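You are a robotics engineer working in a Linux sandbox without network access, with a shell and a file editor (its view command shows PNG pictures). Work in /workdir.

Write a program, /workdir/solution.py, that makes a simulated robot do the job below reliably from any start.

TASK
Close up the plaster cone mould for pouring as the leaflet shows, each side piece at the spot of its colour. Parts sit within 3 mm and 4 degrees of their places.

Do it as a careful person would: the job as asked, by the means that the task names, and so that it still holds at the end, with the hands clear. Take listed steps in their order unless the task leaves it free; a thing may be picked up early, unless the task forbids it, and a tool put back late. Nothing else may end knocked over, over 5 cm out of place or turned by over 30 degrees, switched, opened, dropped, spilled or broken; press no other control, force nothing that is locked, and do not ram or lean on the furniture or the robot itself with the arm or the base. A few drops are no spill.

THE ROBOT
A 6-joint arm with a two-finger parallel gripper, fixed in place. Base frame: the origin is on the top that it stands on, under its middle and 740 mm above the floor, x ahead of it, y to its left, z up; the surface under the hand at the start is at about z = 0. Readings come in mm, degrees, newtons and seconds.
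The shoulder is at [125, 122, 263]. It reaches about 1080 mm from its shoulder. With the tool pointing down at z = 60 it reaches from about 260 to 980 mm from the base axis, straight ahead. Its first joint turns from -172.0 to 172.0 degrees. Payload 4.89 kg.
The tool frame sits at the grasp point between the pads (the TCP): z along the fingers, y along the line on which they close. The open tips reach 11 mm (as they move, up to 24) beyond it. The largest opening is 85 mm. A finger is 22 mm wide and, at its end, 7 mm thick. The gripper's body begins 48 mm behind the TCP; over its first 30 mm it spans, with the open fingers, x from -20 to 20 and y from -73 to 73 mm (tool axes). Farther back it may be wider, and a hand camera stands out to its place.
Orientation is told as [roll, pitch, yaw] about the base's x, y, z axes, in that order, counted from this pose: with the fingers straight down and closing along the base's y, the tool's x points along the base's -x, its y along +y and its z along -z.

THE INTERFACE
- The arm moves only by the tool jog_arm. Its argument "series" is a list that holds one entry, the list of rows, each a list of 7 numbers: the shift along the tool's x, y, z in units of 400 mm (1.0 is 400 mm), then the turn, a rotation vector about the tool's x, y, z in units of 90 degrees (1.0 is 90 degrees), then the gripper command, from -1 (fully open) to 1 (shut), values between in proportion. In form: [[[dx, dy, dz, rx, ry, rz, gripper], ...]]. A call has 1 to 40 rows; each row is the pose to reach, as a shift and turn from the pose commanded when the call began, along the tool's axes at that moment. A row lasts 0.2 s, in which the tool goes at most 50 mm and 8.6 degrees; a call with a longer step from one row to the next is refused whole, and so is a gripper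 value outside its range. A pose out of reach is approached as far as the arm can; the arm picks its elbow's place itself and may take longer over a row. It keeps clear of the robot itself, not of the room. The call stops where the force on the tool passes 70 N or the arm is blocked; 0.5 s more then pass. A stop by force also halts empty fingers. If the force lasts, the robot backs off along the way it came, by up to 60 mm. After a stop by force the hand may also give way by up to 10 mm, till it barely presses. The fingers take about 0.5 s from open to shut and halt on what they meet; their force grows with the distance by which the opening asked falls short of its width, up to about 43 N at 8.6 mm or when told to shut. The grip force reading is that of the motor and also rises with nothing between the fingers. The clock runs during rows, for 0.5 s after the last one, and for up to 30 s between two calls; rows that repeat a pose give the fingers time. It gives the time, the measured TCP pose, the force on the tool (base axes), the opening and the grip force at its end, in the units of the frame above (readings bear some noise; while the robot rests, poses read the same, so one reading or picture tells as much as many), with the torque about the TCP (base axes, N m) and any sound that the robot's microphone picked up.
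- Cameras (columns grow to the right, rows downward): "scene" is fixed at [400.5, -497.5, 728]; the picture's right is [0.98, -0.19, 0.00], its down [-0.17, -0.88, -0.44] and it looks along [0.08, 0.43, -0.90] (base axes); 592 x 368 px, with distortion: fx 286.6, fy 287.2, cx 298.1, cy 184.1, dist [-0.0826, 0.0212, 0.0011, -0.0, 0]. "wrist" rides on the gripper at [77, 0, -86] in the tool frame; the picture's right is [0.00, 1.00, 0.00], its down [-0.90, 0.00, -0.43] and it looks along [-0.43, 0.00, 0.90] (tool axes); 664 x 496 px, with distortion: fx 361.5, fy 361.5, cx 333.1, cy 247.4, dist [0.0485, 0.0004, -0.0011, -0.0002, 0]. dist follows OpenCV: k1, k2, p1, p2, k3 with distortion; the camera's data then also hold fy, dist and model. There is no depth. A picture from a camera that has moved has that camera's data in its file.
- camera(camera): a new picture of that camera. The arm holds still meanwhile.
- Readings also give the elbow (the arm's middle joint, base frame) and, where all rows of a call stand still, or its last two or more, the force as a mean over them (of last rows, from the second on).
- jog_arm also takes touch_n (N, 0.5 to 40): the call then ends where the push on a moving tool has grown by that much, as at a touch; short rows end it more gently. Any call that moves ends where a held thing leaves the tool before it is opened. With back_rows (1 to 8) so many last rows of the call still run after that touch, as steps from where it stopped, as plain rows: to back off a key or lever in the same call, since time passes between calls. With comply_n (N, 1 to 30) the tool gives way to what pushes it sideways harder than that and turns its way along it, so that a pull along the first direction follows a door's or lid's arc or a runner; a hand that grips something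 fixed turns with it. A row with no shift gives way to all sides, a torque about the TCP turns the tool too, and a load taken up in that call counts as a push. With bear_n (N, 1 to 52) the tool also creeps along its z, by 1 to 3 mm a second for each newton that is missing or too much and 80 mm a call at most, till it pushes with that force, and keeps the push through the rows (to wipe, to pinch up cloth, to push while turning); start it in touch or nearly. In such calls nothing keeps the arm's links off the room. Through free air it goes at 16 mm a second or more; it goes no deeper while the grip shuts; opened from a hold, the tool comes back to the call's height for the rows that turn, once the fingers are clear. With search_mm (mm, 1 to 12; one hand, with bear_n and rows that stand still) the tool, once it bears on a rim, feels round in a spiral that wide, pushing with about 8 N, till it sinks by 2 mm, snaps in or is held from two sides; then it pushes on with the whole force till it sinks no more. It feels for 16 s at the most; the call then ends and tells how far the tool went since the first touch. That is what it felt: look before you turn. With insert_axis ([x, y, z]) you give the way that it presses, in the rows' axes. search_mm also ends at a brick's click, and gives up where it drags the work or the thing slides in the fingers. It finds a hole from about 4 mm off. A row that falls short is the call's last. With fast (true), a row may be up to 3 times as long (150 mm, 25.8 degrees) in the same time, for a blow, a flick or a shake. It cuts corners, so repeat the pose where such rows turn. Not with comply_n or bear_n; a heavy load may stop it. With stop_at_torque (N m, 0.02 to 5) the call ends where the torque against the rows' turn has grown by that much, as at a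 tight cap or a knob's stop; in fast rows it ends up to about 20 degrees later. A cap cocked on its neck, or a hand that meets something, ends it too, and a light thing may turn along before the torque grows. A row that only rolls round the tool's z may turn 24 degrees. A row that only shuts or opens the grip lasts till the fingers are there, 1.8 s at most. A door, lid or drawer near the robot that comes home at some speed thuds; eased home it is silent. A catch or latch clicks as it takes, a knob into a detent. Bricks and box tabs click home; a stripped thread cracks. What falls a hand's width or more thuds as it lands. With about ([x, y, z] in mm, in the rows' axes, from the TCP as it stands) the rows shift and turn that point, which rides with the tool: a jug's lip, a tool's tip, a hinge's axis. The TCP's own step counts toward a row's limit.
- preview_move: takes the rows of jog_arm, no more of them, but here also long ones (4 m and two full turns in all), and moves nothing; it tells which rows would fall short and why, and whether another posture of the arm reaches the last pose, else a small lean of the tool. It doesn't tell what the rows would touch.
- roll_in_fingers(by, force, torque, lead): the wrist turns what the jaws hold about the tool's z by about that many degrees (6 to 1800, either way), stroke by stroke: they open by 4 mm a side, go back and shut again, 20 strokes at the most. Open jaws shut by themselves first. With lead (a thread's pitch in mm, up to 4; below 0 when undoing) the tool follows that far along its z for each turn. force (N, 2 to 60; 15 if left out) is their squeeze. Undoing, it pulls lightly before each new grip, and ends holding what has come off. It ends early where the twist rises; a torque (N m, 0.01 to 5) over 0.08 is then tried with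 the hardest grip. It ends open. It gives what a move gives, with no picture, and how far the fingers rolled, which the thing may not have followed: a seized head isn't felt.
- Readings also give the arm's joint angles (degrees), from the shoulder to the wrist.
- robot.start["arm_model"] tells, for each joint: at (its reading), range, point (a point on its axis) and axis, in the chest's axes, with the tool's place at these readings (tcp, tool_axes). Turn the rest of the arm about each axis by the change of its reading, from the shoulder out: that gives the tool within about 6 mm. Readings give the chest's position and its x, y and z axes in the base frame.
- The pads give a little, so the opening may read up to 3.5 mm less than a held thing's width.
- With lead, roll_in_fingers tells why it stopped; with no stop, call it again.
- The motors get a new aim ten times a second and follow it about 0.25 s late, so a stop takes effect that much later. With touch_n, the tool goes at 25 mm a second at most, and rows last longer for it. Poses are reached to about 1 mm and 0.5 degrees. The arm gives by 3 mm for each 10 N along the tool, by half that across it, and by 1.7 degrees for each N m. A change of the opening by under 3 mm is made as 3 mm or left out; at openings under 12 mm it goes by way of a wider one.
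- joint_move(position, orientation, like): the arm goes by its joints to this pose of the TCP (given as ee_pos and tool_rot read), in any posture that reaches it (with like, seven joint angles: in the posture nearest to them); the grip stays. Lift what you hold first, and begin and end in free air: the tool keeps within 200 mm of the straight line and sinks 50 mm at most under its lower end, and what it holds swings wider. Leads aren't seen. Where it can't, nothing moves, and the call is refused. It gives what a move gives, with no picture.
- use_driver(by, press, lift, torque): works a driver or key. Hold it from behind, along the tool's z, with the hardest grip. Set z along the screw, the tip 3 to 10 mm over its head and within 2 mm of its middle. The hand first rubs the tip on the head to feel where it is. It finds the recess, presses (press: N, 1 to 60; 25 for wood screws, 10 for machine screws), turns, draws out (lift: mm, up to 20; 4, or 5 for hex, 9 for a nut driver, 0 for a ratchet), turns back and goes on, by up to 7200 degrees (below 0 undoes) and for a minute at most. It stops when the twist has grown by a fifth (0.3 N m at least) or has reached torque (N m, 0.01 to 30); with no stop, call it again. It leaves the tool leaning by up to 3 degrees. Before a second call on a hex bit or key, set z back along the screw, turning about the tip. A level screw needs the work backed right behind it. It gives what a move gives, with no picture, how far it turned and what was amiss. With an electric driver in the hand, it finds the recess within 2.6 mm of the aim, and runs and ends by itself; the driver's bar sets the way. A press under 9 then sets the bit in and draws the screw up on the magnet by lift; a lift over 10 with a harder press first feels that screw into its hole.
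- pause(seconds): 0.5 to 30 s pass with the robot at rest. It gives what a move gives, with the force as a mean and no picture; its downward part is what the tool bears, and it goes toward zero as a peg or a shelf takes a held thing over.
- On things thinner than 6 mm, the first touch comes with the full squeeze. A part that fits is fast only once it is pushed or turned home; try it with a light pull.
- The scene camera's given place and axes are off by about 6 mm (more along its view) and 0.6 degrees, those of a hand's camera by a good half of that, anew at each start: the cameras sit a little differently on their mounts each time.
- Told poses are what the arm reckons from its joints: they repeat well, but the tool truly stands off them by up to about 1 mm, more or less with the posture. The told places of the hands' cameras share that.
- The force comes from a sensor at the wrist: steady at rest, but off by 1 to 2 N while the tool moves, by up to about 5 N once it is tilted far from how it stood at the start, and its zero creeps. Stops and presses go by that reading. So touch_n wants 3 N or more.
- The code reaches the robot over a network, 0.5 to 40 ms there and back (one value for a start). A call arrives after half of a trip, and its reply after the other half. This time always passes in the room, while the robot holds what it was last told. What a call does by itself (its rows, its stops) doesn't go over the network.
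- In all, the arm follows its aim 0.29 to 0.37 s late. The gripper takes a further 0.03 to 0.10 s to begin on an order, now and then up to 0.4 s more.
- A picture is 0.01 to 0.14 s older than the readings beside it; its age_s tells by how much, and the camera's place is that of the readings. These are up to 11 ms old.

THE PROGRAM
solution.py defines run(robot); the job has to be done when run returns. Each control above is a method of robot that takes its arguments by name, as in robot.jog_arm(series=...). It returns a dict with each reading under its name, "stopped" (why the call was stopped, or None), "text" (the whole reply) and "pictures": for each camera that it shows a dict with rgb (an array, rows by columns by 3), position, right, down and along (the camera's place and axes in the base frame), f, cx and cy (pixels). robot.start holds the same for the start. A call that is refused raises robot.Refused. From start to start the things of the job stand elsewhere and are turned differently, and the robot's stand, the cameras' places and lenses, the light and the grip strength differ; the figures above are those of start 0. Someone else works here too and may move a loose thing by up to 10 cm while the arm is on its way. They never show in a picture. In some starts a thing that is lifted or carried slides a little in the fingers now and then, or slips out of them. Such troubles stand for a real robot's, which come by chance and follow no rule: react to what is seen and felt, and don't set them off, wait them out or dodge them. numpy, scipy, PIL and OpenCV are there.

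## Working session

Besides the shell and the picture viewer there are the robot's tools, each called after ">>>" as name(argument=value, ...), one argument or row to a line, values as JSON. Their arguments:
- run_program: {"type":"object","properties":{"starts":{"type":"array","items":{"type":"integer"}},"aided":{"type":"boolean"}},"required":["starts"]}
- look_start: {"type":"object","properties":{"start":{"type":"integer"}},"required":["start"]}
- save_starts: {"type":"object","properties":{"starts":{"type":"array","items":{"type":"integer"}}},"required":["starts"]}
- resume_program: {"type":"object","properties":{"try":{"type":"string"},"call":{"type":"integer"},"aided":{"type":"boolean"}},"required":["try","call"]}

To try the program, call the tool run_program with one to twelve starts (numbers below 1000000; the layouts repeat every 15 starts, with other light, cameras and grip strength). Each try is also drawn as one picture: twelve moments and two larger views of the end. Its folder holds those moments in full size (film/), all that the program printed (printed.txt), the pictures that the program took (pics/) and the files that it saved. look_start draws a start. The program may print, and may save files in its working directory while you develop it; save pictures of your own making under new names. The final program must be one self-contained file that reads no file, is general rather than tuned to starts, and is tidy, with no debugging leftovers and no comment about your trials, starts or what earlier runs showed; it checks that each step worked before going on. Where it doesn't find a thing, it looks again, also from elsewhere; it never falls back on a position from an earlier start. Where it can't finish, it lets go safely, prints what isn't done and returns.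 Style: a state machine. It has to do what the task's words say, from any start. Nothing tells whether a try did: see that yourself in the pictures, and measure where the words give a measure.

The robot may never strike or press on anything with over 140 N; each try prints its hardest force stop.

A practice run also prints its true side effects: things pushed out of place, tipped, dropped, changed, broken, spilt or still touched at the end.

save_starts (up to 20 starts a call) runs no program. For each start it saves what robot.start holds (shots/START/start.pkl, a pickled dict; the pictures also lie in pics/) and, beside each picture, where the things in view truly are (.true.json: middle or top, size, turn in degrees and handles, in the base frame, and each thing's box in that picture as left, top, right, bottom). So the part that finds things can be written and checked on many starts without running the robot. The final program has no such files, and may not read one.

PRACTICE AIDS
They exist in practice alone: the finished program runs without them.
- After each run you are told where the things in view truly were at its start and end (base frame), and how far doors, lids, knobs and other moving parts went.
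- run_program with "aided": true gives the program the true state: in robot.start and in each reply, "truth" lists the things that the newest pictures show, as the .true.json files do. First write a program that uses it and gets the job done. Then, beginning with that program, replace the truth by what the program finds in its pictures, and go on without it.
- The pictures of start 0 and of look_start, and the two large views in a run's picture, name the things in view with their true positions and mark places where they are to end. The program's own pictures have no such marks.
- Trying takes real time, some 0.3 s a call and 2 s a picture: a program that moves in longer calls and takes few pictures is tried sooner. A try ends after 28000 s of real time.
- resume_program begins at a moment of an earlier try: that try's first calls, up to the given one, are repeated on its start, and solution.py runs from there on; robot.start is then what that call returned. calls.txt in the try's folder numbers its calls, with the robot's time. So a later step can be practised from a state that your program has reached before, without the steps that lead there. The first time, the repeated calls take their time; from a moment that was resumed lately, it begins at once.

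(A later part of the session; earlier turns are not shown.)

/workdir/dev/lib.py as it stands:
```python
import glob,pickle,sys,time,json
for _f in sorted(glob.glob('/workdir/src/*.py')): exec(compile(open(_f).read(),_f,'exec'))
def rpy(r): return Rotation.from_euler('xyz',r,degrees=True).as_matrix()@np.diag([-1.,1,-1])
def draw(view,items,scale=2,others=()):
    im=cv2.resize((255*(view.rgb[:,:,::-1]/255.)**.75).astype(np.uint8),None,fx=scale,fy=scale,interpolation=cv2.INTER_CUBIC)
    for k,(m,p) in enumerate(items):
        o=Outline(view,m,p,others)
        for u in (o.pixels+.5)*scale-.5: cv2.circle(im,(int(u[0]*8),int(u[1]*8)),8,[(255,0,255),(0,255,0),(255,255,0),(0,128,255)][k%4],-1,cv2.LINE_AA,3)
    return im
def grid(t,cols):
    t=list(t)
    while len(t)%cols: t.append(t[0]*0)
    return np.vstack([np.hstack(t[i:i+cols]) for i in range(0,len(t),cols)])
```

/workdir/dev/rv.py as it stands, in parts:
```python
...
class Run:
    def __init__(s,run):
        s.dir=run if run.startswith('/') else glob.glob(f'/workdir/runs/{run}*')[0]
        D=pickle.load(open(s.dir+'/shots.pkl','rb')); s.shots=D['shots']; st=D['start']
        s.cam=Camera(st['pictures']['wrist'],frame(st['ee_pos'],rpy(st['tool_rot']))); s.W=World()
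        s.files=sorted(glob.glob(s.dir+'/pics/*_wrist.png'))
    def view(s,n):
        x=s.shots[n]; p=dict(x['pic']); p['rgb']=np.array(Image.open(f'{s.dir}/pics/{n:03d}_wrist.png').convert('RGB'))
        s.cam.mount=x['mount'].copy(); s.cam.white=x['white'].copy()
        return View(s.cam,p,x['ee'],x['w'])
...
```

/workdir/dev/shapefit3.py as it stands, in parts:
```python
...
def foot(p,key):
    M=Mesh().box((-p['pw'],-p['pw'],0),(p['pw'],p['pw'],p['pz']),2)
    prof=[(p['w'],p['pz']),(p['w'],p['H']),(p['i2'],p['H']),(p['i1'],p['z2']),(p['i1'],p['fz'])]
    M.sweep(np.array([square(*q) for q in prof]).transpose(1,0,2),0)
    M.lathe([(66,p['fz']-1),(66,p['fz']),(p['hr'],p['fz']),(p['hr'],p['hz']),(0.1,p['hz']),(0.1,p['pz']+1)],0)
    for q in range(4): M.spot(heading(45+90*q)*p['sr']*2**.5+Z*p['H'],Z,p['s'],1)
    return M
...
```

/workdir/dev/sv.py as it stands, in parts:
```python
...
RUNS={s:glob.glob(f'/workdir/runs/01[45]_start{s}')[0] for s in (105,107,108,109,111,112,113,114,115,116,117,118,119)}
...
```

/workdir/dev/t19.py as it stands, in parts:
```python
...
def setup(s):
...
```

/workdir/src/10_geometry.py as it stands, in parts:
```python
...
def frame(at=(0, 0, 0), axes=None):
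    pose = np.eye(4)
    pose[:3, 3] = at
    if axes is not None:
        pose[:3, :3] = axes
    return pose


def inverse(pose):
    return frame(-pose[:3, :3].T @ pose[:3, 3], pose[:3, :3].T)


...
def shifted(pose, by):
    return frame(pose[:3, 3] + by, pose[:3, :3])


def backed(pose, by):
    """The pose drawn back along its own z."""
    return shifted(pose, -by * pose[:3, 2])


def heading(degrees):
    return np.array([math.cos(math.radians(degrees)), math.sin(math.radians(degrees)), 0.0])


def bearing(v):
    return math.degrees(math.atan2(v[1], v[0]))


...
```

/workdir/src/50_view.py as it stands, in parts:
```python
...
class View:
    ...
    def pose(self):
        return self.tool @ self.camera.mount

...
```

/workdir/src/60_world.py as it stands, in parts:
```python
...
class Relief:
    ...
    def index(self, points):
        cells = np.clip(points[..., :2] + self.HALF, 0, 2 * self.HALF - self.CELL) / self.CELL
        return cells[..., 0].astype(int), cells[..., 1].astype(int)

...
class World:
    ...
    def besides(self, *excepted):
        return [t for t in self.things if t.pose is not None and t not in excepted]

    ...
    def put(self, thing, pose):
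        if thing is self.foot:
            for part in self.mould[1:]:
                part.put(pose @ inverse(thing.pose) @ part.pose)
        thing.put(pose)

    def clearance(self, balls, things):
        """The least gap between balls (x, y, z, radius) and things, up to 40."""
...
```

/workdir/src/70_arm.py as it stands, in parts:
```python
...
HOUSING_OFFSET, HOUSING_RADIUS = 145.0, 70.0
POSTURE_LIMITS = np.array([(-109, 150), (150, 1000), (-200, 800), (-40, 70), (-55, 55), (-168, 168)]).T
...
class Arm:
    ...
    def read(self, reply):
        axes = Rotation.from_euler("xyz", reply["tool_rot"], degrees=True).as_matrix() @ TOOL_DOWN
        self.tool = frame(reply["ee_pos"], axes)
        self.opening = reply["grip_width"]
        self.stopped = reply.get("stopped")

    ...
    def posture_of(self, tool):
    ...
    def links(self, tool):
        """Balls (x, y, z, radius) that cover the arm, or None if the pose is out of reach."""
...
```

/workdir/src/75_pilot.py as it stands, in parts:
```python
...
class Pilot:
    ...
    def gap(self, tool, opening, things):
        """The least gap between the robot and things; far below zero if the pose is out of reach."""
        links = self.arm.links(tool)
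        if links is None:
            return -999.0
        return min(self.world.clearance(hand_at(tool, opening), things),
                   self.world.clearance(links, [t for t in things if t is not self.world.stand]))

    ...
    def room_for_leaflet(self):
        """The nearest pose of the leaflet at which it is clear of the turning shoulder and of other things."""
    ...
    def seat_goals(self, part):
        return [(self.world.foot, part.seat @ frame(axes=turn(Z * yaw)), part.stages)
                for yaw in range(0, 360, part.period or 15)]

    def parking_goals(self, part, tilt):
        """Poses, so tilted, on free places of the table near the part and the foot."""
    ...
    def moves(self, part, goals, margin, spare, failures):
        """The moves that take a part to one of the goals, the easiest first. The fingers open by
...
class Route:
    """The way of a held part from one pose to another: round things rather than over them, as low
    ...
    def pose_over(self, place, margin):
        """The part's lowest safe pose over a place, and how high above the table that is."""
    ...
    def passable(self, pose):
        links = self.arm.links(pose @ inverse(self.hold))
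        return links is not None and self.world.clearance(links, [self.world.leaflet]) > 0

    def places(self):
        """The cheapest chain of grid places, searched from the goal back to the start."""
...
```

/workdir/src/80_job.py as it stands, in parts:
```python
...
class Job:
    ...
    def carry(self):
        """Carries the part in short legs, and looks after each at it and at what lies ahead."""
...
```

```bash
cd /workdir/dev && cat > t20.py <<'EOF'
from t19 import *
J=setup(117); W=J.world; W.leaflet.put(J.pilot.room_for_leaflet())
for p in W.parts[:5]: p.put(W.foot.pose@p.seat); p.seated=True
h=W.parts[5]; print(h.middle,bearing(h.pose[:3,0]),W.foot.middle,bearing(W.foot.pose[:3,0]))
for g in h.grips:
    t=h.pose@g.tool; po=J.arm.posture_of(t)
    if abs(po[5])<168 and po[0]>-116: print(g.seats,g.tool[:3,3].round(),po.round(),J.arm.links(t) is not None,[round(J.pilot.gap(backed(t,b),g.width+18,W.besides(h))) for b in (0,22,70,100)],[round(J.pilot.gap(backed(t,b),g.width+18,[h])) for b in (0,22,70,100)])
EOF
python t20.py
```

```text
[ 106.5 -310.3    9.1] 159.69172311339042 [ 483.4 -376.8   18.4] 179.1150050255128
True [63.  0. 28.] [-109.  277.    2.   -0.  -12.   91.] False [-999, -999, -999, 18] [-999, -999, -999, 40]
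True [63.  0. 28.] [-109.  277.    2.   -0.  -12.  -89.] False [-999, -999, -999, 18] [-999, -999, -999, 40]
True [59.  0. 27.] [-99. 306. -15.  -5. -24. 102.] True [8, 6, 2, 0] [2, 5, 40, 40]
True [59.  0. 27.] [-99. 306. -15.  -5. -24. -78.] True [8, 6, 2, 0] [2, 5, 40, 40]
True [56.  0. 25.] [-91. 337. -42. -13. -34. 113.] True [0, -2, -3, -2] [-2, 1, 40, 40]
True [56.  0. 25.] [-91. 337. -42. -13. -34. -67.] True [0, -2, -3, -2] [-2, 1, 40, 40]
True [62.  0. 31.] [-109.  277.    4.   -0.  -12.   91.] False [-999, -999, -999, 18] [-999, -999, -999, 40]
True [62.  0. 31.] [-109.  277.    4.   -0.  -12.  -89.] False [-999, -999, -999, 18] [-999, -999, -999, 40]
True [58.  0. 30.] [-99. 307. -12.  -5. -24. 102.] True [8, 6, 2, 0] [1, 7, 40, 40]
True [58.  0. 30.] [-99. 307. -12.  -5. -24. -78.] True [8, 6, 2, 0] [1, 7, 40, 40]
True [55.  0. 28.] [-91. 338. -40. -14. -34. 114.] True [-1, -2, -3, -2] [1, 4, 40, 40]
True [55.  0. 28.] [-91. 338. -40. -14. -34. -66.] True [-1, -2, -3, -2] [1, 4, 40, 40]
True [-68.   0.  28.] [-89. 349.   5.  -3.  -7. -68.] True [-2, -2, -2, -3] [4, 14, 40, 40]
True [-68.   0.  28.] [-89. 349.   5.  -3.  -7. 112.] True [-2, -2, -2, -3] [4, 14, 40, 40]
True [-71.   0.  27.] [-82. 382.  -6.  -9. -16. -61.] True [-2, -2, -1, 0] [4, 12, 40, 40]
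True [-71.   0.  27.] [-82. 382.  -6.  -9. -16. 119.] True [-2, -2, -1, 0] [4, 12, 40, 40]
True [-74.   0.  26.] [-77. 415. -23. -16. -23. -54.] True [1, 2, 5, 7] [4, 12, 40, 40]
True [-74.   0.  26.] [-77. 415. -23. -16. -23. 126.] True [1, 2, 5, 7] [4, 12, 40, 40]
True [-66.   0.  28.] [-94. 324.   7.   0.  -0. -74.] True [2, 2, 2, 2] [4, 11, 40, 40]
True [-66.   0.  28.] [-94. 324.   7.   0.  -0. 106.] True [2, 2, 2, 2] [4, 11, 40, 40]
True [-63.   0.  28.] [-104.  290.    1.    1.   12.  -84.] False [-999, -999, -999, 24] [-999, -999, -999, 40]
True [-63.   0.  28.] [-104.  290.    1.    1.   12.   96.] False [-999, -999, -999, 24] [-999, -999, -999, 40]
True [-59.   0.  27.] [-115.  265.  -15.   -2.   24.  -95.] False [-999, -999, -999, -999] [-999, -999, -999, -999]
True [-59.   0.  27.] [-115.  265.  -15.   -2.   24.   85.] False [-999, -999, -999, -999] [-999, -999, -999, -999]
True [-69.   0.  31.] [-89. 349.   8.  -3.  -7. -68.] True [-2, -2, -2, -3] [4, 16, 40, 40]
True [-69.   0.  31.] [-89. 349.   8.  -3.  -7. 112.] True [-2, -2, -2, -3] [4, 16, 40, 40]
True [-72.   0.  30.] [-82. 383.  -3.  -9. -16. -61.] True [-2, -2, -1, 0] [4, 14, 40, 40]
True [-72.   0.  30.] [-82. 383.  -3.  -9. -16. 119.] True [-2, -2, -1, 0] [4, 14, 40, 40]
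True [-75.   0.  29.] [-77. 416. -21. -16. -23. -53.] True [1, 2, 5, 7] [5, 13, 40, 40]
True [-75.   0.  29.] [-77. 416. -21. -16. -23. 127.] True [1, 2, 5, 7] [5, 13, 40, 40]
True [-66.   0.  31.] [-94. 324.  10.   0.  -0. -74.] True [2, 2, 2, 2] [4, 14, 40, 40]
True [-66.   0.  31.] [-94. 324.  10.   0.  -0. 106.] True [2, 2, 2, 2] [4, 14, 40, 40]
True [-62.   0.  31.] [-104.  290.    4.    1.   12.  -84.] False [-999, -999, -999, 24] [-999, -999, -999, 40]
True [-62.   0.  31.] [-104.  290.    4.    1.   12.   96.] False [-999, -999, -999, 24] [-999, -999, -999, 40]
True [-58.   0.  30.] [-115.  264.  -12.   -2.   24.  -95.] False [-999, -999, -999, -999] [-999, -999, -999, -999]
True [-58.   0.  30.] [-115.  264.  -12.   -2.   24.   85.] False [-999, -999, -999, -999] [-999, -999, -999, -999]
False [ 49. -12.  25.] [-115.  396.  -42.  -36.   -3.   -4.] False [-999, -999, -999, -999] [-999, -999, -999, -999]
False [ 49. -15.  27.] [-115.  347.  -15.  -24.   -2.   -5.] False [-999, -999, -999, -999] [-999, -999, -999, -999]
False [ 49. -10.  28.] [-115.  398.  -39.  -36.   -3.   -4.] False [-999, -999, -999, -999] [-999, -999, -999, -999]
False [ 49. -13.  30.] [-115.  349.  -12.  -24.   -2.   -5.] False [-999, -999, -999, -999] [-999, -999, -999, -999]
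False [49. 32. 25.] [-114.  441.  -42.  -36.   -2.   -3.] False [-999, -999, -999, -999] [-999, -999, -999, -999]
False [49. 29. 27.] [-115.  393.  -15.  -24.   -2.   -4.] False [-999, -999, -999, -999] [-999, -999, -999, -999]
False [49. 26. 28.] [-116.  340.    1.  -12.   -1.   -5.] False [-999, -999, -999, -999] [-999, -999, -999, -999]
False [49. 34. 28.] [-114.  443.  -39.  -36.   -2.   -3.] False [-999, -999, -999, -999] [-999, -999, -999, -999]
False [49. 31. 30.] [-115.  394.  -12.  -24.   -2.   -4.] False [-999, -999, -999, -999] [-999, -999, -999, -999]
False [49. 26. 32.] [-116.  340.    5.  -12.   -1.   -5.] False [-999, -999, -999, -999] [-999, -999, -999, -999]
False [-10.  49.  25.] [-85. 423. -43. -17. -32. 121.] True [-3, -3, -1, 0] [9, 10, 39, 40]
False [-10.  49.  25.] [-85. 423. -43. -17. -32. -59.] True [-3, -3, -1, 0] [9, 10, 39, 40]
False [-7. 49. 27.] [-91. 391. -15.  -8. -23. 111.] True [-1, -1, -2, -3] [9, 11, 40, 40]
False [-7. 49. 27.] [-91. 391. -15.  -8. -23. -69.] True [-1, -1, -2, -3] [9, 11, 40, 40]
False [-4. 49. 28.] [-98. 359.   1.  -3. -12. 102.] True [7, 6, 4, 3] [9, 12, 40, 40]
False [-4. 49. 28.] [-98. 359.   1.  -3. -12. -78.] True [7, 6, 4, 3] [9, 12, 40, 40]
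False [ 0. 49. 28.] [-107.  332.    7.    0.   -0.   93.] True [22, 22, 22, 22] [9, 14, 40, 40]
False [ 0. 49. 28.] [-107.  332.    7.    0.   -0.  -87.] True [22, 22, 22, 22] [9, 14, 40, 40]
False [-12.  49.  28.] [-84. 425. -39. -18. -32. 121.] True [-3, -3, -1, 0] [9, 11, 40, 40]
False [-12.  49.  28.] [-84. 425. -39. -18. -32. -59.] True [-3, -3, -1, 0] [9, 11, 40, 40]
False [-9. 49. 30.] [-91. 392. -12.  -9. -23. 111.] True [-1, -1, -2, -3] [9, 13, 40, 40]
False [-9. 49. 30.] [-91. 392. -12.  -9. -23. -69.] True [-1, -1, -2, -3] [9, 13, 40, 40]
False [-4. 49. 32.] [-98. 360.   5.  -3. -12. 102.] True [7, 6, 4, 3] [9, 15, 40, 40]
False [-4. 49. 32.] [-98. 360.   5.  -3. -12. -78.] True [7, 6, 4, 3] [9, 15, 40, 40]
False [ 0. 49. 32.] [-107.  332.   11.    0.   -0.   93.] True [22, 22, 22, 22] [9, 17, 40, 40]
False [ 0. 49. 32.] [-107.  332.   11.    0.   -0.  -87.] True [22, 22, 22, 22] [9, 17, 40, 40]
False [-49.  12.  25.] [-89. 208. -43.  34. -12.  18.] False [-999, -999, -999, -999] [-999, -999, -999, -999]
False [-49.  12.  25.] [ -89.  208.  -43.   34.  -12. -162.] False [-999, -999, -999, -999] [-999, -999, -999, -999]
False [-49.  15.  27.] [-93. 243. -15.  23.  -7.  16.] False [-999, -999, -999, -999] [-999, -999, -999, -999]
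False [-49.  15.  27.] [ -93.  243.  -15.   23.   -7. -164.] False [-999, -999, -999, -999] [-999, -999, -999, -999]
False [-49.  18.  28.] [-96. 285.   1.  12.  -3.  14.] False [-999, -999, -999, -999] [-999, -999, -999, -999]
False [-49.  18.  28.] [ -96.  285.    1.   12.   -3. -166.] False [-999, -999, -999, -999] [-999, -999, -999, -999]
False [-49.  22.  28.] [-98. 332.   7.   0.  -0.  12.] True [7, 7, 7, 7] [3, 10, 40, 40]
False [-49.  22.  28.] [ -98.  332.    7.    0.   -0. -168.] True [7, 7, 7, 7] [3, 10, 40, 40]
False [-49.  26.  28.] [-100.  381.    1.  -12.    2.   10.] True [9, 10, 10, 10] [3, 10, 40, 40]
False [-49.  29.  27.] [-101.  429.  -15.  -24.    4.    8.] True [11, 12, 12, 13] [3, 6, 40, 40]
False [-49.  32.  25.] [-102.  473.  -42.  -36.    5.    7.] True [13, 13, 14, 14] [3, 3, 40, 40]
False [-49.  10.  28.] [-89. 206. -39.  34. -13.  18.] False [-999, -999, -999, -999] [-999, -999, -999, -999]
False [-49.  10.  28.] [ -89.  206.  -39.   34.  -13. -162.] False [-999, -999, -999, -999] [-999, -999, -999, -999]
False [-49.  13.  30.] [-93. 241. -12.  23.  -7.  16.] False [-999, -999, -999, -999] [-999, -999, -999, -999]
False [-49.  13.  30.] [ -93.  241.  -12.   23.   -7. -164.] False [-999, -999, -999, -999] [-999, -999, -999, -999]
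False [-49.  18.  32.] [-96. 284.   5.  12.  -3.  14.] False [-999, -999, -999, -999] [-999, -999, -999, -999]
False [-49.  18.  32.] [ -96.  284.    5.   12.   -3. -166.] False [-999, -999, -999, -999] [-999, -999, -999, -999]
False [-49.  22.  32.] [-98. 332.  11.   0.  -0.  12.] True [7, 7, 7, 7] [3, 14, 40, 40]
False [-49.  22.  32.] [ -98.  332.   11.    0.   -0. -168.] True [7, 7, 7, 7] [3, 14, 40, 40]
False [-49.  26.  32.] [-100.  382.    5.  -12.    2.   10.] True [9, 10, 10, 10] [3, 13, 40, 40]
False [-49.  31.  30.] [-101.  430.  -12.  -24.    4.    8.] True [11, 12, 12, 13] [4, 9, 40, 40]
False [-49.  34.  28.] [-102.  475.  -39.  -36.    5.    7.] True [13, 13, 14, 14] [3, 4, 40, 40]
False [-49. -32.  25.] [-84. 180. -43.  33. -15.  22.] False [-999, -999, -999, -999] [-999, -999, -999, -999]
False [-49. -32.  25.] [ -84.  180.  -43.   33.  -15. -158.] False [-999, -999, -999, -999] [-999, -999, -999, -999]
False [-49. -29.  27.] [-89. 210. -15.  23.  -8.  19.] False [-999, -999, -999, -999] [-999, -999, -999, -999]
False [-49. -29.  27.] [ -89.  210.  -15.   23.   -8. -161.] False [-999, -999, -999, -999] [-999, -999, -999, -999]
False [-49. -26.  28.] [-93. 249.   1.  11.  -4.  17.] False [-999, -999, -999, -999] [-999, -999, -999, -999]
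False [-49. -26.  28.] [ -93.  249.    1.   11.   -4. -163.] False [-999, -999, -999, -999] [-999, -999, -999, -999]
False [-49. -22.  28.] [-96. 294.   7.   0.  -0.  14.] False [-999, -999, 5, 5] [-999, -999, 40, 40]
False [-49. -22.  28.] [ -96.  294.    7.    0.   -0. -166.] False [-999, -999, 5, 5] [-999, -999, 40, 40]
False [-49. -18.  28.] [-99. 341.   1. -12.   2.  12.] True [7, 8, 8, 8] [2, 7, 40, 40]
False [-49. -15.  27.] [-100.  388.  -15.  -24.    4.    9.] True [10, 10, 11, 11] [0, 4, 40, 40]
False [-49. -12.  25.] [-101.  432.  -42.  -36.    5.    7.] True [11, 12, 13, 13] [-3, 0, 40, 40]
False [-49. -34.  28.] [-83. 179. -39.  33. -16.  22.] False [-999, -999, -999, -999] [-999, -999, -999, -999]
False [-49. -34.  28.] [ -83.  179.  -39.   33.  -16. -158.] False [-999, -999, -999, -999] [-999, -999, -999, -999]
False [-49. -31.  30.] [-89. 209. -12.  23.  -9.  20.] False [-999, -999, -999, -999] [-999, -999, -999, -999]
False [-49. -31.  30.] [ -89.  209.  -12.   23.   -9. -160.] False [-999, -999, -999, -999] [-999, -999, -999, -999]
False [-49. -26.  32.] [-93. 248.   5.  11.  -4.  17.] False [-999, -999, -999, -999] [-999, -999, -999, -999]
False [-49. -26.  32.] [ -93.  248.    5.   11.   -4. -163.] False [-999, -999, -999, -999] [-999, -999, -999, -999]
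False [-49. -22.  32.] [-96. 294.  11.   0.  -0.  14.] False [-999, -999, 5, 5] [-999, -999, 40, 40]
False [-49. -22.  32.] [ -96.  294.   11.    0.   -0. -166.] False [-999, -999, 5, 5] [-999, -999, 40, 40]
False [-49. -18.  32.] [-99. 342.   5. -12.   2.  11.] True [8, 8, 8, 8] [1, 10, 40, 40]
False [-49. -13.  30.] [-100.  389.  -12.  -24.    4.    9.] True [10, 10, 11, 11] [0, 7, 40, 40]
False [-49. -10.  28.] [-101.  434.  -39.  -36.    5.    7.] True [11, 12, 13, 13] [-1, 4, 40, 40]
False [ -0. -49.  28.] [-106.  236.    7.    0.   -0.  -86.] False [-999, -999, -999, -999] [-999, -999, -999, -999]
False [ -0. -49.  28.] [-106.  236.    7.    0.   -0.   94.] False [-999, -999, -999, -999] [-999, -999, -999, -999]
False [ -4. -49.  28.] [-94. 274.   1.  -3. -12. -73.] False [-999, -999, 0, -1] [-999, -999, 40, 40]
False [ -4. -49.  28.] [-94. 274.   1.  -3. -12. 107.] False [-999, -999, 0, -1] [-999, -999, 40, 40]
False [ -7. -49.  27.] [-85. 314. -15. -11. -22. -62.] True [-3, -3, -2, 0] [9, 11, 40, 40]
False [ -7. -49.  27.] [-85. 314. -15. -11. -22. 118.] True [-3, -3, -2, 0] [9, 11, 40, 40]
False [-10. -49.  25.] [-78. 354. -43. -21. -30. -52.] True [0, 2, 6, 9] [9, 10, 39, 40]
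False [-10. -49.  25.] [-78. 354. -43. -21. -30. 128.] True [0, 2, 6, 9] [9, 10, 39, 40]
False [ -0. -49.  32.] [-106.  236.   11.    0.   -0.  -86.] False [-999, -999, -999, -999] [-999, -999, -999, -999]
False [ -0. -49.  32.] [-106.  236.   11.    0.   -0.   94.] False [-999, -999, -999, -999] [-999, -999, -999, -999]
False [ -4. -49.  32.] [-94. 274.   5.  -3. -12. -73.] False [-999, -999, 0, -1] [-999, -999, 40, 40]
False [ -4. -49.  32.] [-94. 274.   5.  -3. -12. 107.] False [-999, -999, 0, -1] [-999, -999, 40, 40]
False [ -9. -49.  30.] [-84. 316. -12. -11. -22. -62.] True [-3, -3, -1, 0] [9, 13, 40, 40]
False [ -9. -49.  30.] [-84. 316. -12. -11. -22. 118.] True [-3, -3, -1, 0] [9, 13, 40, 40]
False [-12. -49.  28.] [-77. 356. -39. -22. -30. -51.] True [1, 2, 7, 10] [9, 11, 40, 40]
False [-12. -49.  28.] [-77. 356. -39. -22. -30. 129.] True [1, 2, 7, 10] [9, 11, 40, 40]
```

View /workdir/dev/img/z.png

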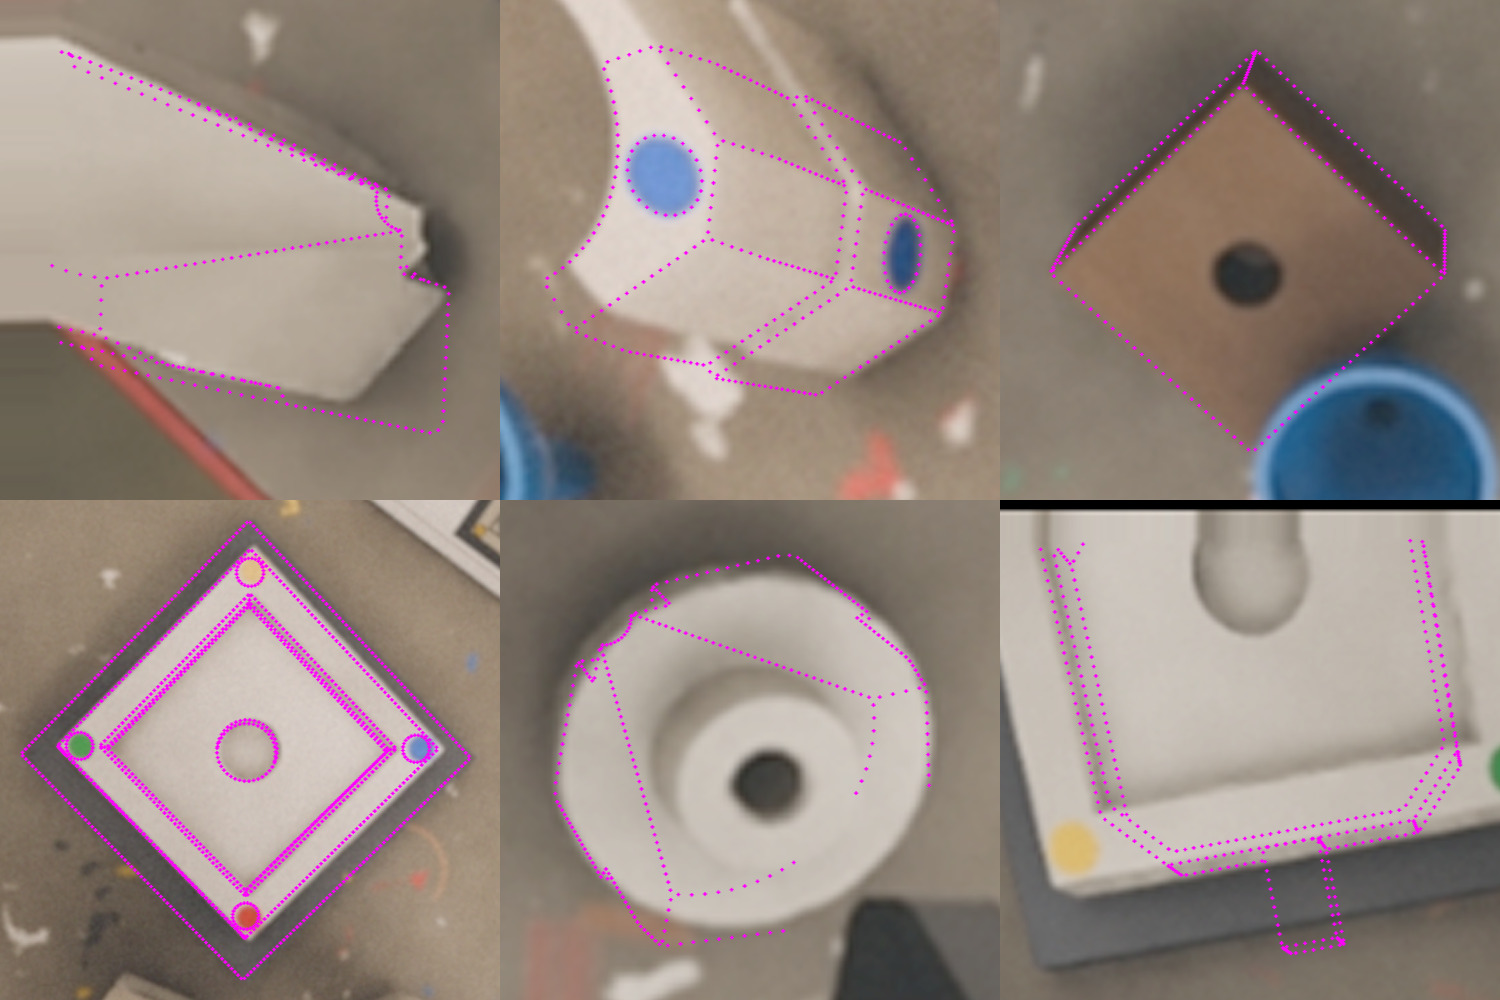

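```bash
cd /workdir && ls runs/017_start0/pics | grep wrist.png | sed 's/_wrist.png//' | tr '\n' ' ' | cut -c1-1100; echo; sed -n '296,303p' runs/017_start0/calls.txt | cut -c1-150; du -sh runs/017_start0; df -h /workdir | tail -1
```

```text
000 003 006 008 011 013 016 019 021 024 026 028 040 042 045 047 050 052 055 057 060 064 067 069 072 074 082 084 086 089 091 093 095 097 100 102 104 106 108 115 120 122 125 127 129 135 137 139 141 143 146 148 150 152 154 161 165 168 170 172 174 179 181 183 185 187 189 191 193 196 198 200 202 208 213 215 217 219 221 226 228 230 232 234 236 238 240 243 245 248 252 255 257 259 261 265 267 270 272 274 276 278 280 283 287 290 292 294 296 301 303 305 308 310 312 314 316 318 320 322 324 326 328 335 339 342 344 346 348 354 356 358 360 363 365 367 369 371 373 375 377 379 384 389 391 394 396 399 402 404 407 409 412 415 417 420 422 425 428 430 433 435 438 441 443 446 448 450 454 456 459 461 463 466 469 472 474 476 479 481 485 487 489 494 496 498 501 504 507 510 513 515 519 521 523 525 527 530 532 534 537 539 542 544 546 548 550 560 562 

296 349.4 s jog_arm
297 350.2 s jog_arm
298 351.1 s jog_arm
299 355.7 s jog_arm
300 355.7 s camera
301 357.2 s jog_arm
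302 358.4 s jog_arm
303 362.8 s jog_arm
96M	runs/017_start0
/dev/vda        252G  3.5G   78G   5% /
```

```bash
cd /workdir/dev && python - <<'EOF'
s=open('rv.py').read()
s=s.replace("Image.open(f'{s.dir}/pics/{n:03d}_wrist.png')","Image.open(s.files[1+sorted(s.shots).index(n)])")
open('rv.py','w').write(s)
EOF
python rv.py 017_start0 280 292 294 300 342 353
cat > t20.py <<'EOF'
from t19 import *
J=setup(117); W=J.world; W.leaflet.put(J.pilot.room_for_leaflet())
for p in W.parts[:5]: p.put(W.foot.pose@p.seat); p.seated=True
h=W.parts[5]; J.part=h
for goals,margin,spare in ((J.pilot.parking_goals(h,0),10,18),(J.pilot.seat_goals(h),1.5,10)):
    for m in itertools.islice(J.pilot.moves(h,goals,margin,spare,J.grips_failed),3):
        goal=m.base.pose@shifted(m.target,m.stages[0])
        r=Route(J.pilot,h,inverse(m.grip.tool),m.grip.width,goal); c=r.places()
        print(m.grip.tool[:3,3],goal[:3,3],J.arm.posture_of(h.pose@m.grip.tool),J.arm.posture_of(goal@m.grip.tool),r.yaw,None if c is None else len(c))
        if c is not None:
            print([ (J.arm.posture_of(r.pose_over(p,6)[0]@m.grip.tool)[[0,1,2,5]].round().tolist(),r.passable(r.pose_over(p,6)[0])) for p in c[:6]])
EOF
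python t20.py
```

```text
[ 0.  49.3 28.2] [ 304.5 -244.3   13. ] [-107.3  331.5    7.1    0.    -0.    93. ] [-68.1 367.   20.    0.    0.   91.9] 40.308271040334475 None
[ 0.  49.3 28.2] [ 304.5 -244.3   13. ] [-107.3  331.5    7.1    0.    -0.   -87. ] [-68.1 367.   20.    0.    0.  -88.1] 40.308271040334475 None
[ 0.  49.3 28.2] [ 304.5 -244.3   13. ] [-107.3  331.5    7.1    0.    -0.    93. ] [-65.4 371.2  20.    0.    0.   74.6] 60.308271040334475 None
[-66.    0.   28.3] [ 483.6 -376.7  136.4] [-94.4 323.6   7.1   0.   -0.  -74.1] [-50.1 603.6 143.3   0.   -0.1 -49.2] 19.423339979989947 None
[-66.    0.   31.3] [ 483.6 -376.7  136.4] [-94.4 323.6  10.1   0.   -0.  -74.1] [-50.1 603.6 146.3   0.   -0.1 -49.2] 19.42333997998996 None
[-66.    0.   28.3] [ 483.6 -376.7  136.4] [-94.4 323.6   7.1   0.   -0.  -74.1] [-61.3 500.9 143.5   0.   -0.1 119.6] -160.57669210097015 None
```

View /workdir/dev/img/z.png

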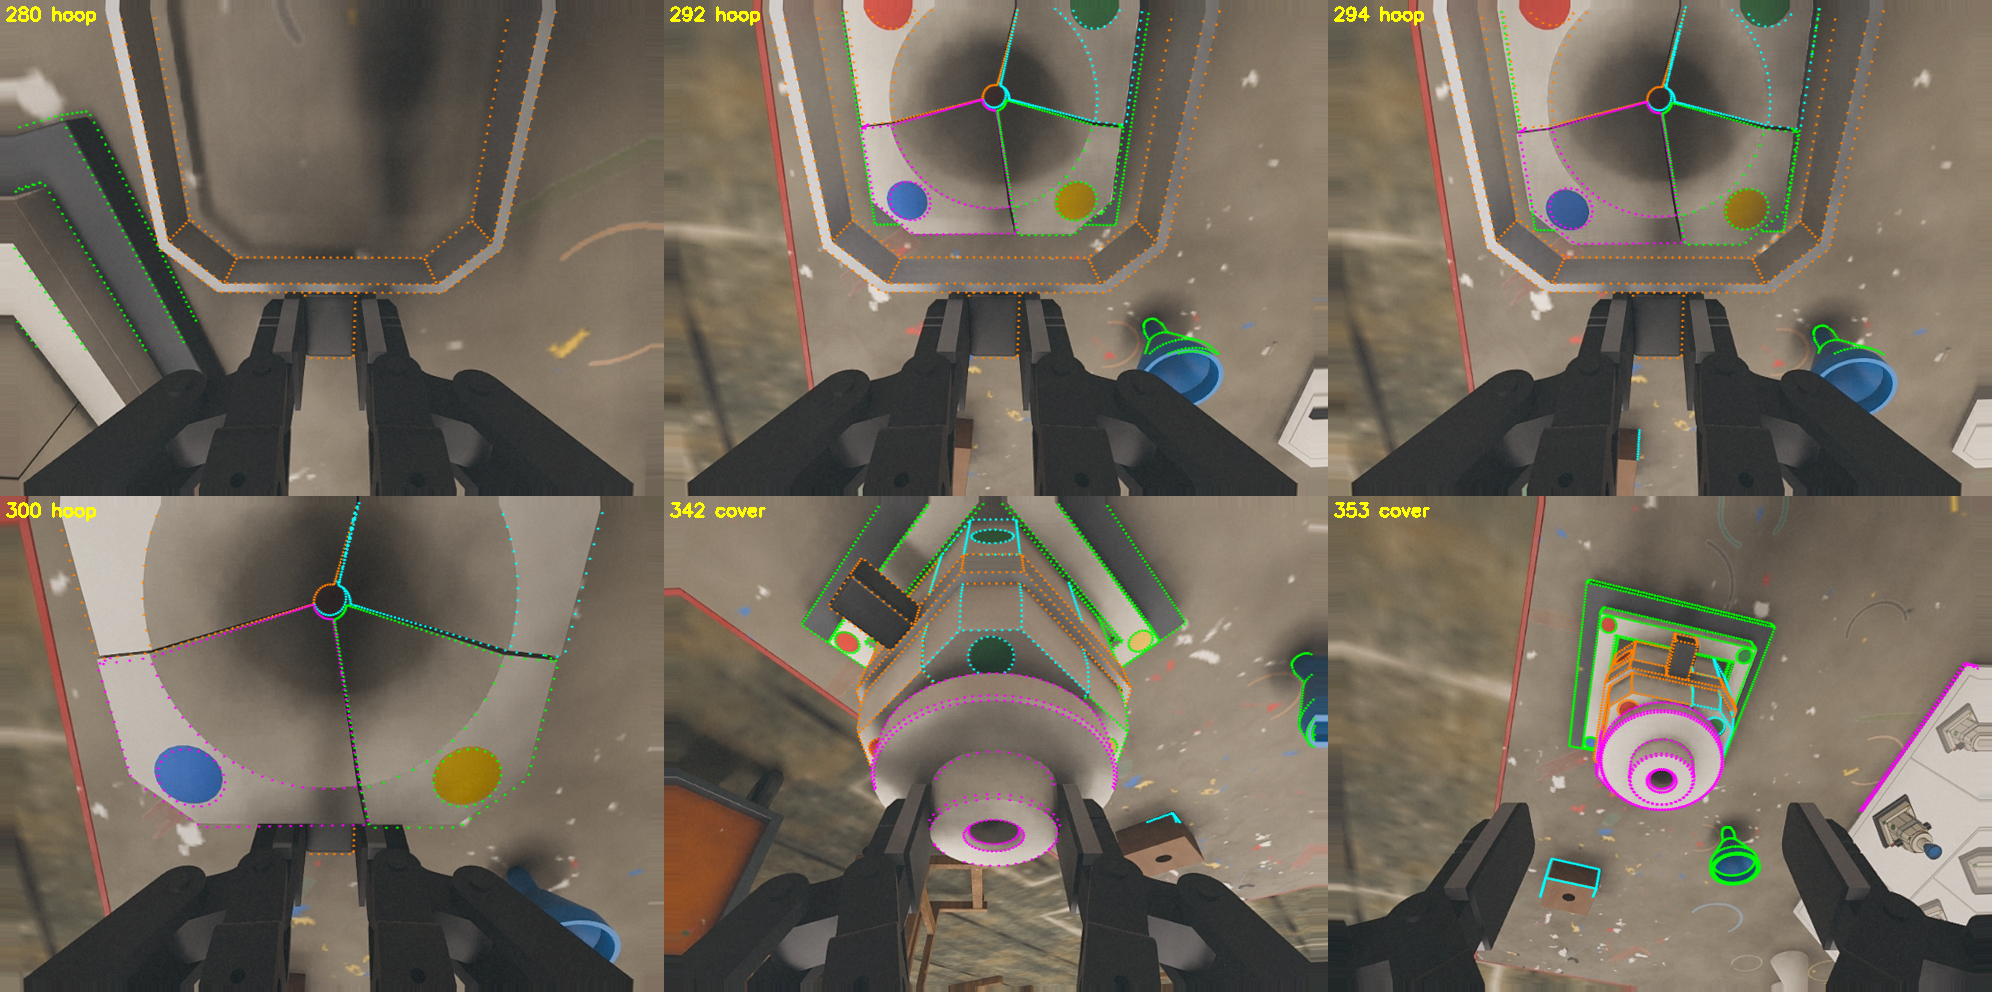

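```bash
cd /workdir/dev && cat > t20.py <<'EOF'
from t19 import *
for s in RUNS:
    J=setup(s); W=J.world; leaflet=W.leaflet
    ring = np.array([[*(J.arm.shoulder + heading(swing + 90) * HOUSING_OFFSET), HOUSING_RADIUS] for swing in np.arange(*POSTURE_LIMITS[:, 0], 3)])
    low = leaflet.mesh.surface[leaflet.mesh.surface[:, 2] < 110][::4]
    g=J.pilot.room_for_leaflet(); out=[]
    for pose in [g]+[leaflet.pose@frame((a,0,0)) for a in (0,20,40,60,80)]:
        ts=(leaflet.mesh.tree.query(carry(inverse(pose), ring[:, :3]))[0] - HOUSING_RADIUS).min()
        tt=min((W.clearance(np.c_[carry(pose, low), np.zeros(len(low))], [t]),t.name[:5]) for t in W.besides(leaflet))
        out.append(f'{ts:.0f}/{tt[0]:.0f}{tt[1] if tt[0]<20 else ""}')
    print(s%15,(inverse(leaflet.pose)@g)[:2,3],out)
J=setup(117); W=J.world
print(W.leaflet.pose[:3,3],bearing(W.leaflet.pose[:3,0]))
for t in W.besides(): print(t.name,carry(inverse(W.leaflet.pose),t.middle))
EOF
python t20.py
```

```text
0 [70.  0.] ['12/40', '-51/40', '-34/40', '-16/40', '2/40', '21/40']
2 [0. 0.] ['11/40', '11/40', '30/40', '48/40', '67/40', '86/40']
3 [0. 0.] ['29/40', '29/40', '48/40', '67/40', '86/33', '105/13plast']
4 [70.  0.] ['14/20', '-49/26', '-32/37', '-14/31', '5/23', '23/20funne']
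6 [0. 0.] ['57/40', '57/40', '77/34', '97/14plast', '117/0plast', '136/0plast']
7 [0. 0.] ['18/40', '18/40', '38/40', '57/40', '77/40', '96/40']
8 [20. -0.] ['17/27', '-3/27', '17/27', '36/27', '56/27', '76/16plast']
9 [20.  0.] ['14/26', '-6/26', '14/26', '34/26', '54/26', '74/26']
10 [40. -0.] ['18/32', '-21/32', '-2/32', '18/32', '37/32', '57/32']
11 [20.  0.] ['20/9yello', '2/29', '20/9yello', '38/0yello', '57/0yello', '75/0yello']
12 [10. 20.] ['-3/13yello', '-12/11yello', '8/0yello', '28/0yello', '48/0yello', '68/0yello']
13 [0. 0.] ['29/40', '29/40', '49/40', '69/40', '88/40', '108/40']
14 [50.  0.] ['16/40', '-31/40', '-12/40', '7/40', '26/40', '45/40']
[477. -36.   0.] 5.0
robot's stand [-474.3   52.2   50. ]
leaflet [  0.    0.  132.5]
foot [ -23.3 -340.1   18.4]
tip insert [ -48.3 -201.3   12. ]
red piece [-167.9 -155.4   47.3]
blue piece [ 178.  -312.5   47.6]
yellow piece [250.  -91.4  48. ]
green piece [-227.1 -325.2   47.3]
hoop [-393.  -241.     9.1]
cover [ 403.8 -380.9   17.9]
funnel [ 192.2 -437.6   31. ]
block [ 261.1 -371.3   16. ]
plaster cone [398.1  41.5  48.5]
```

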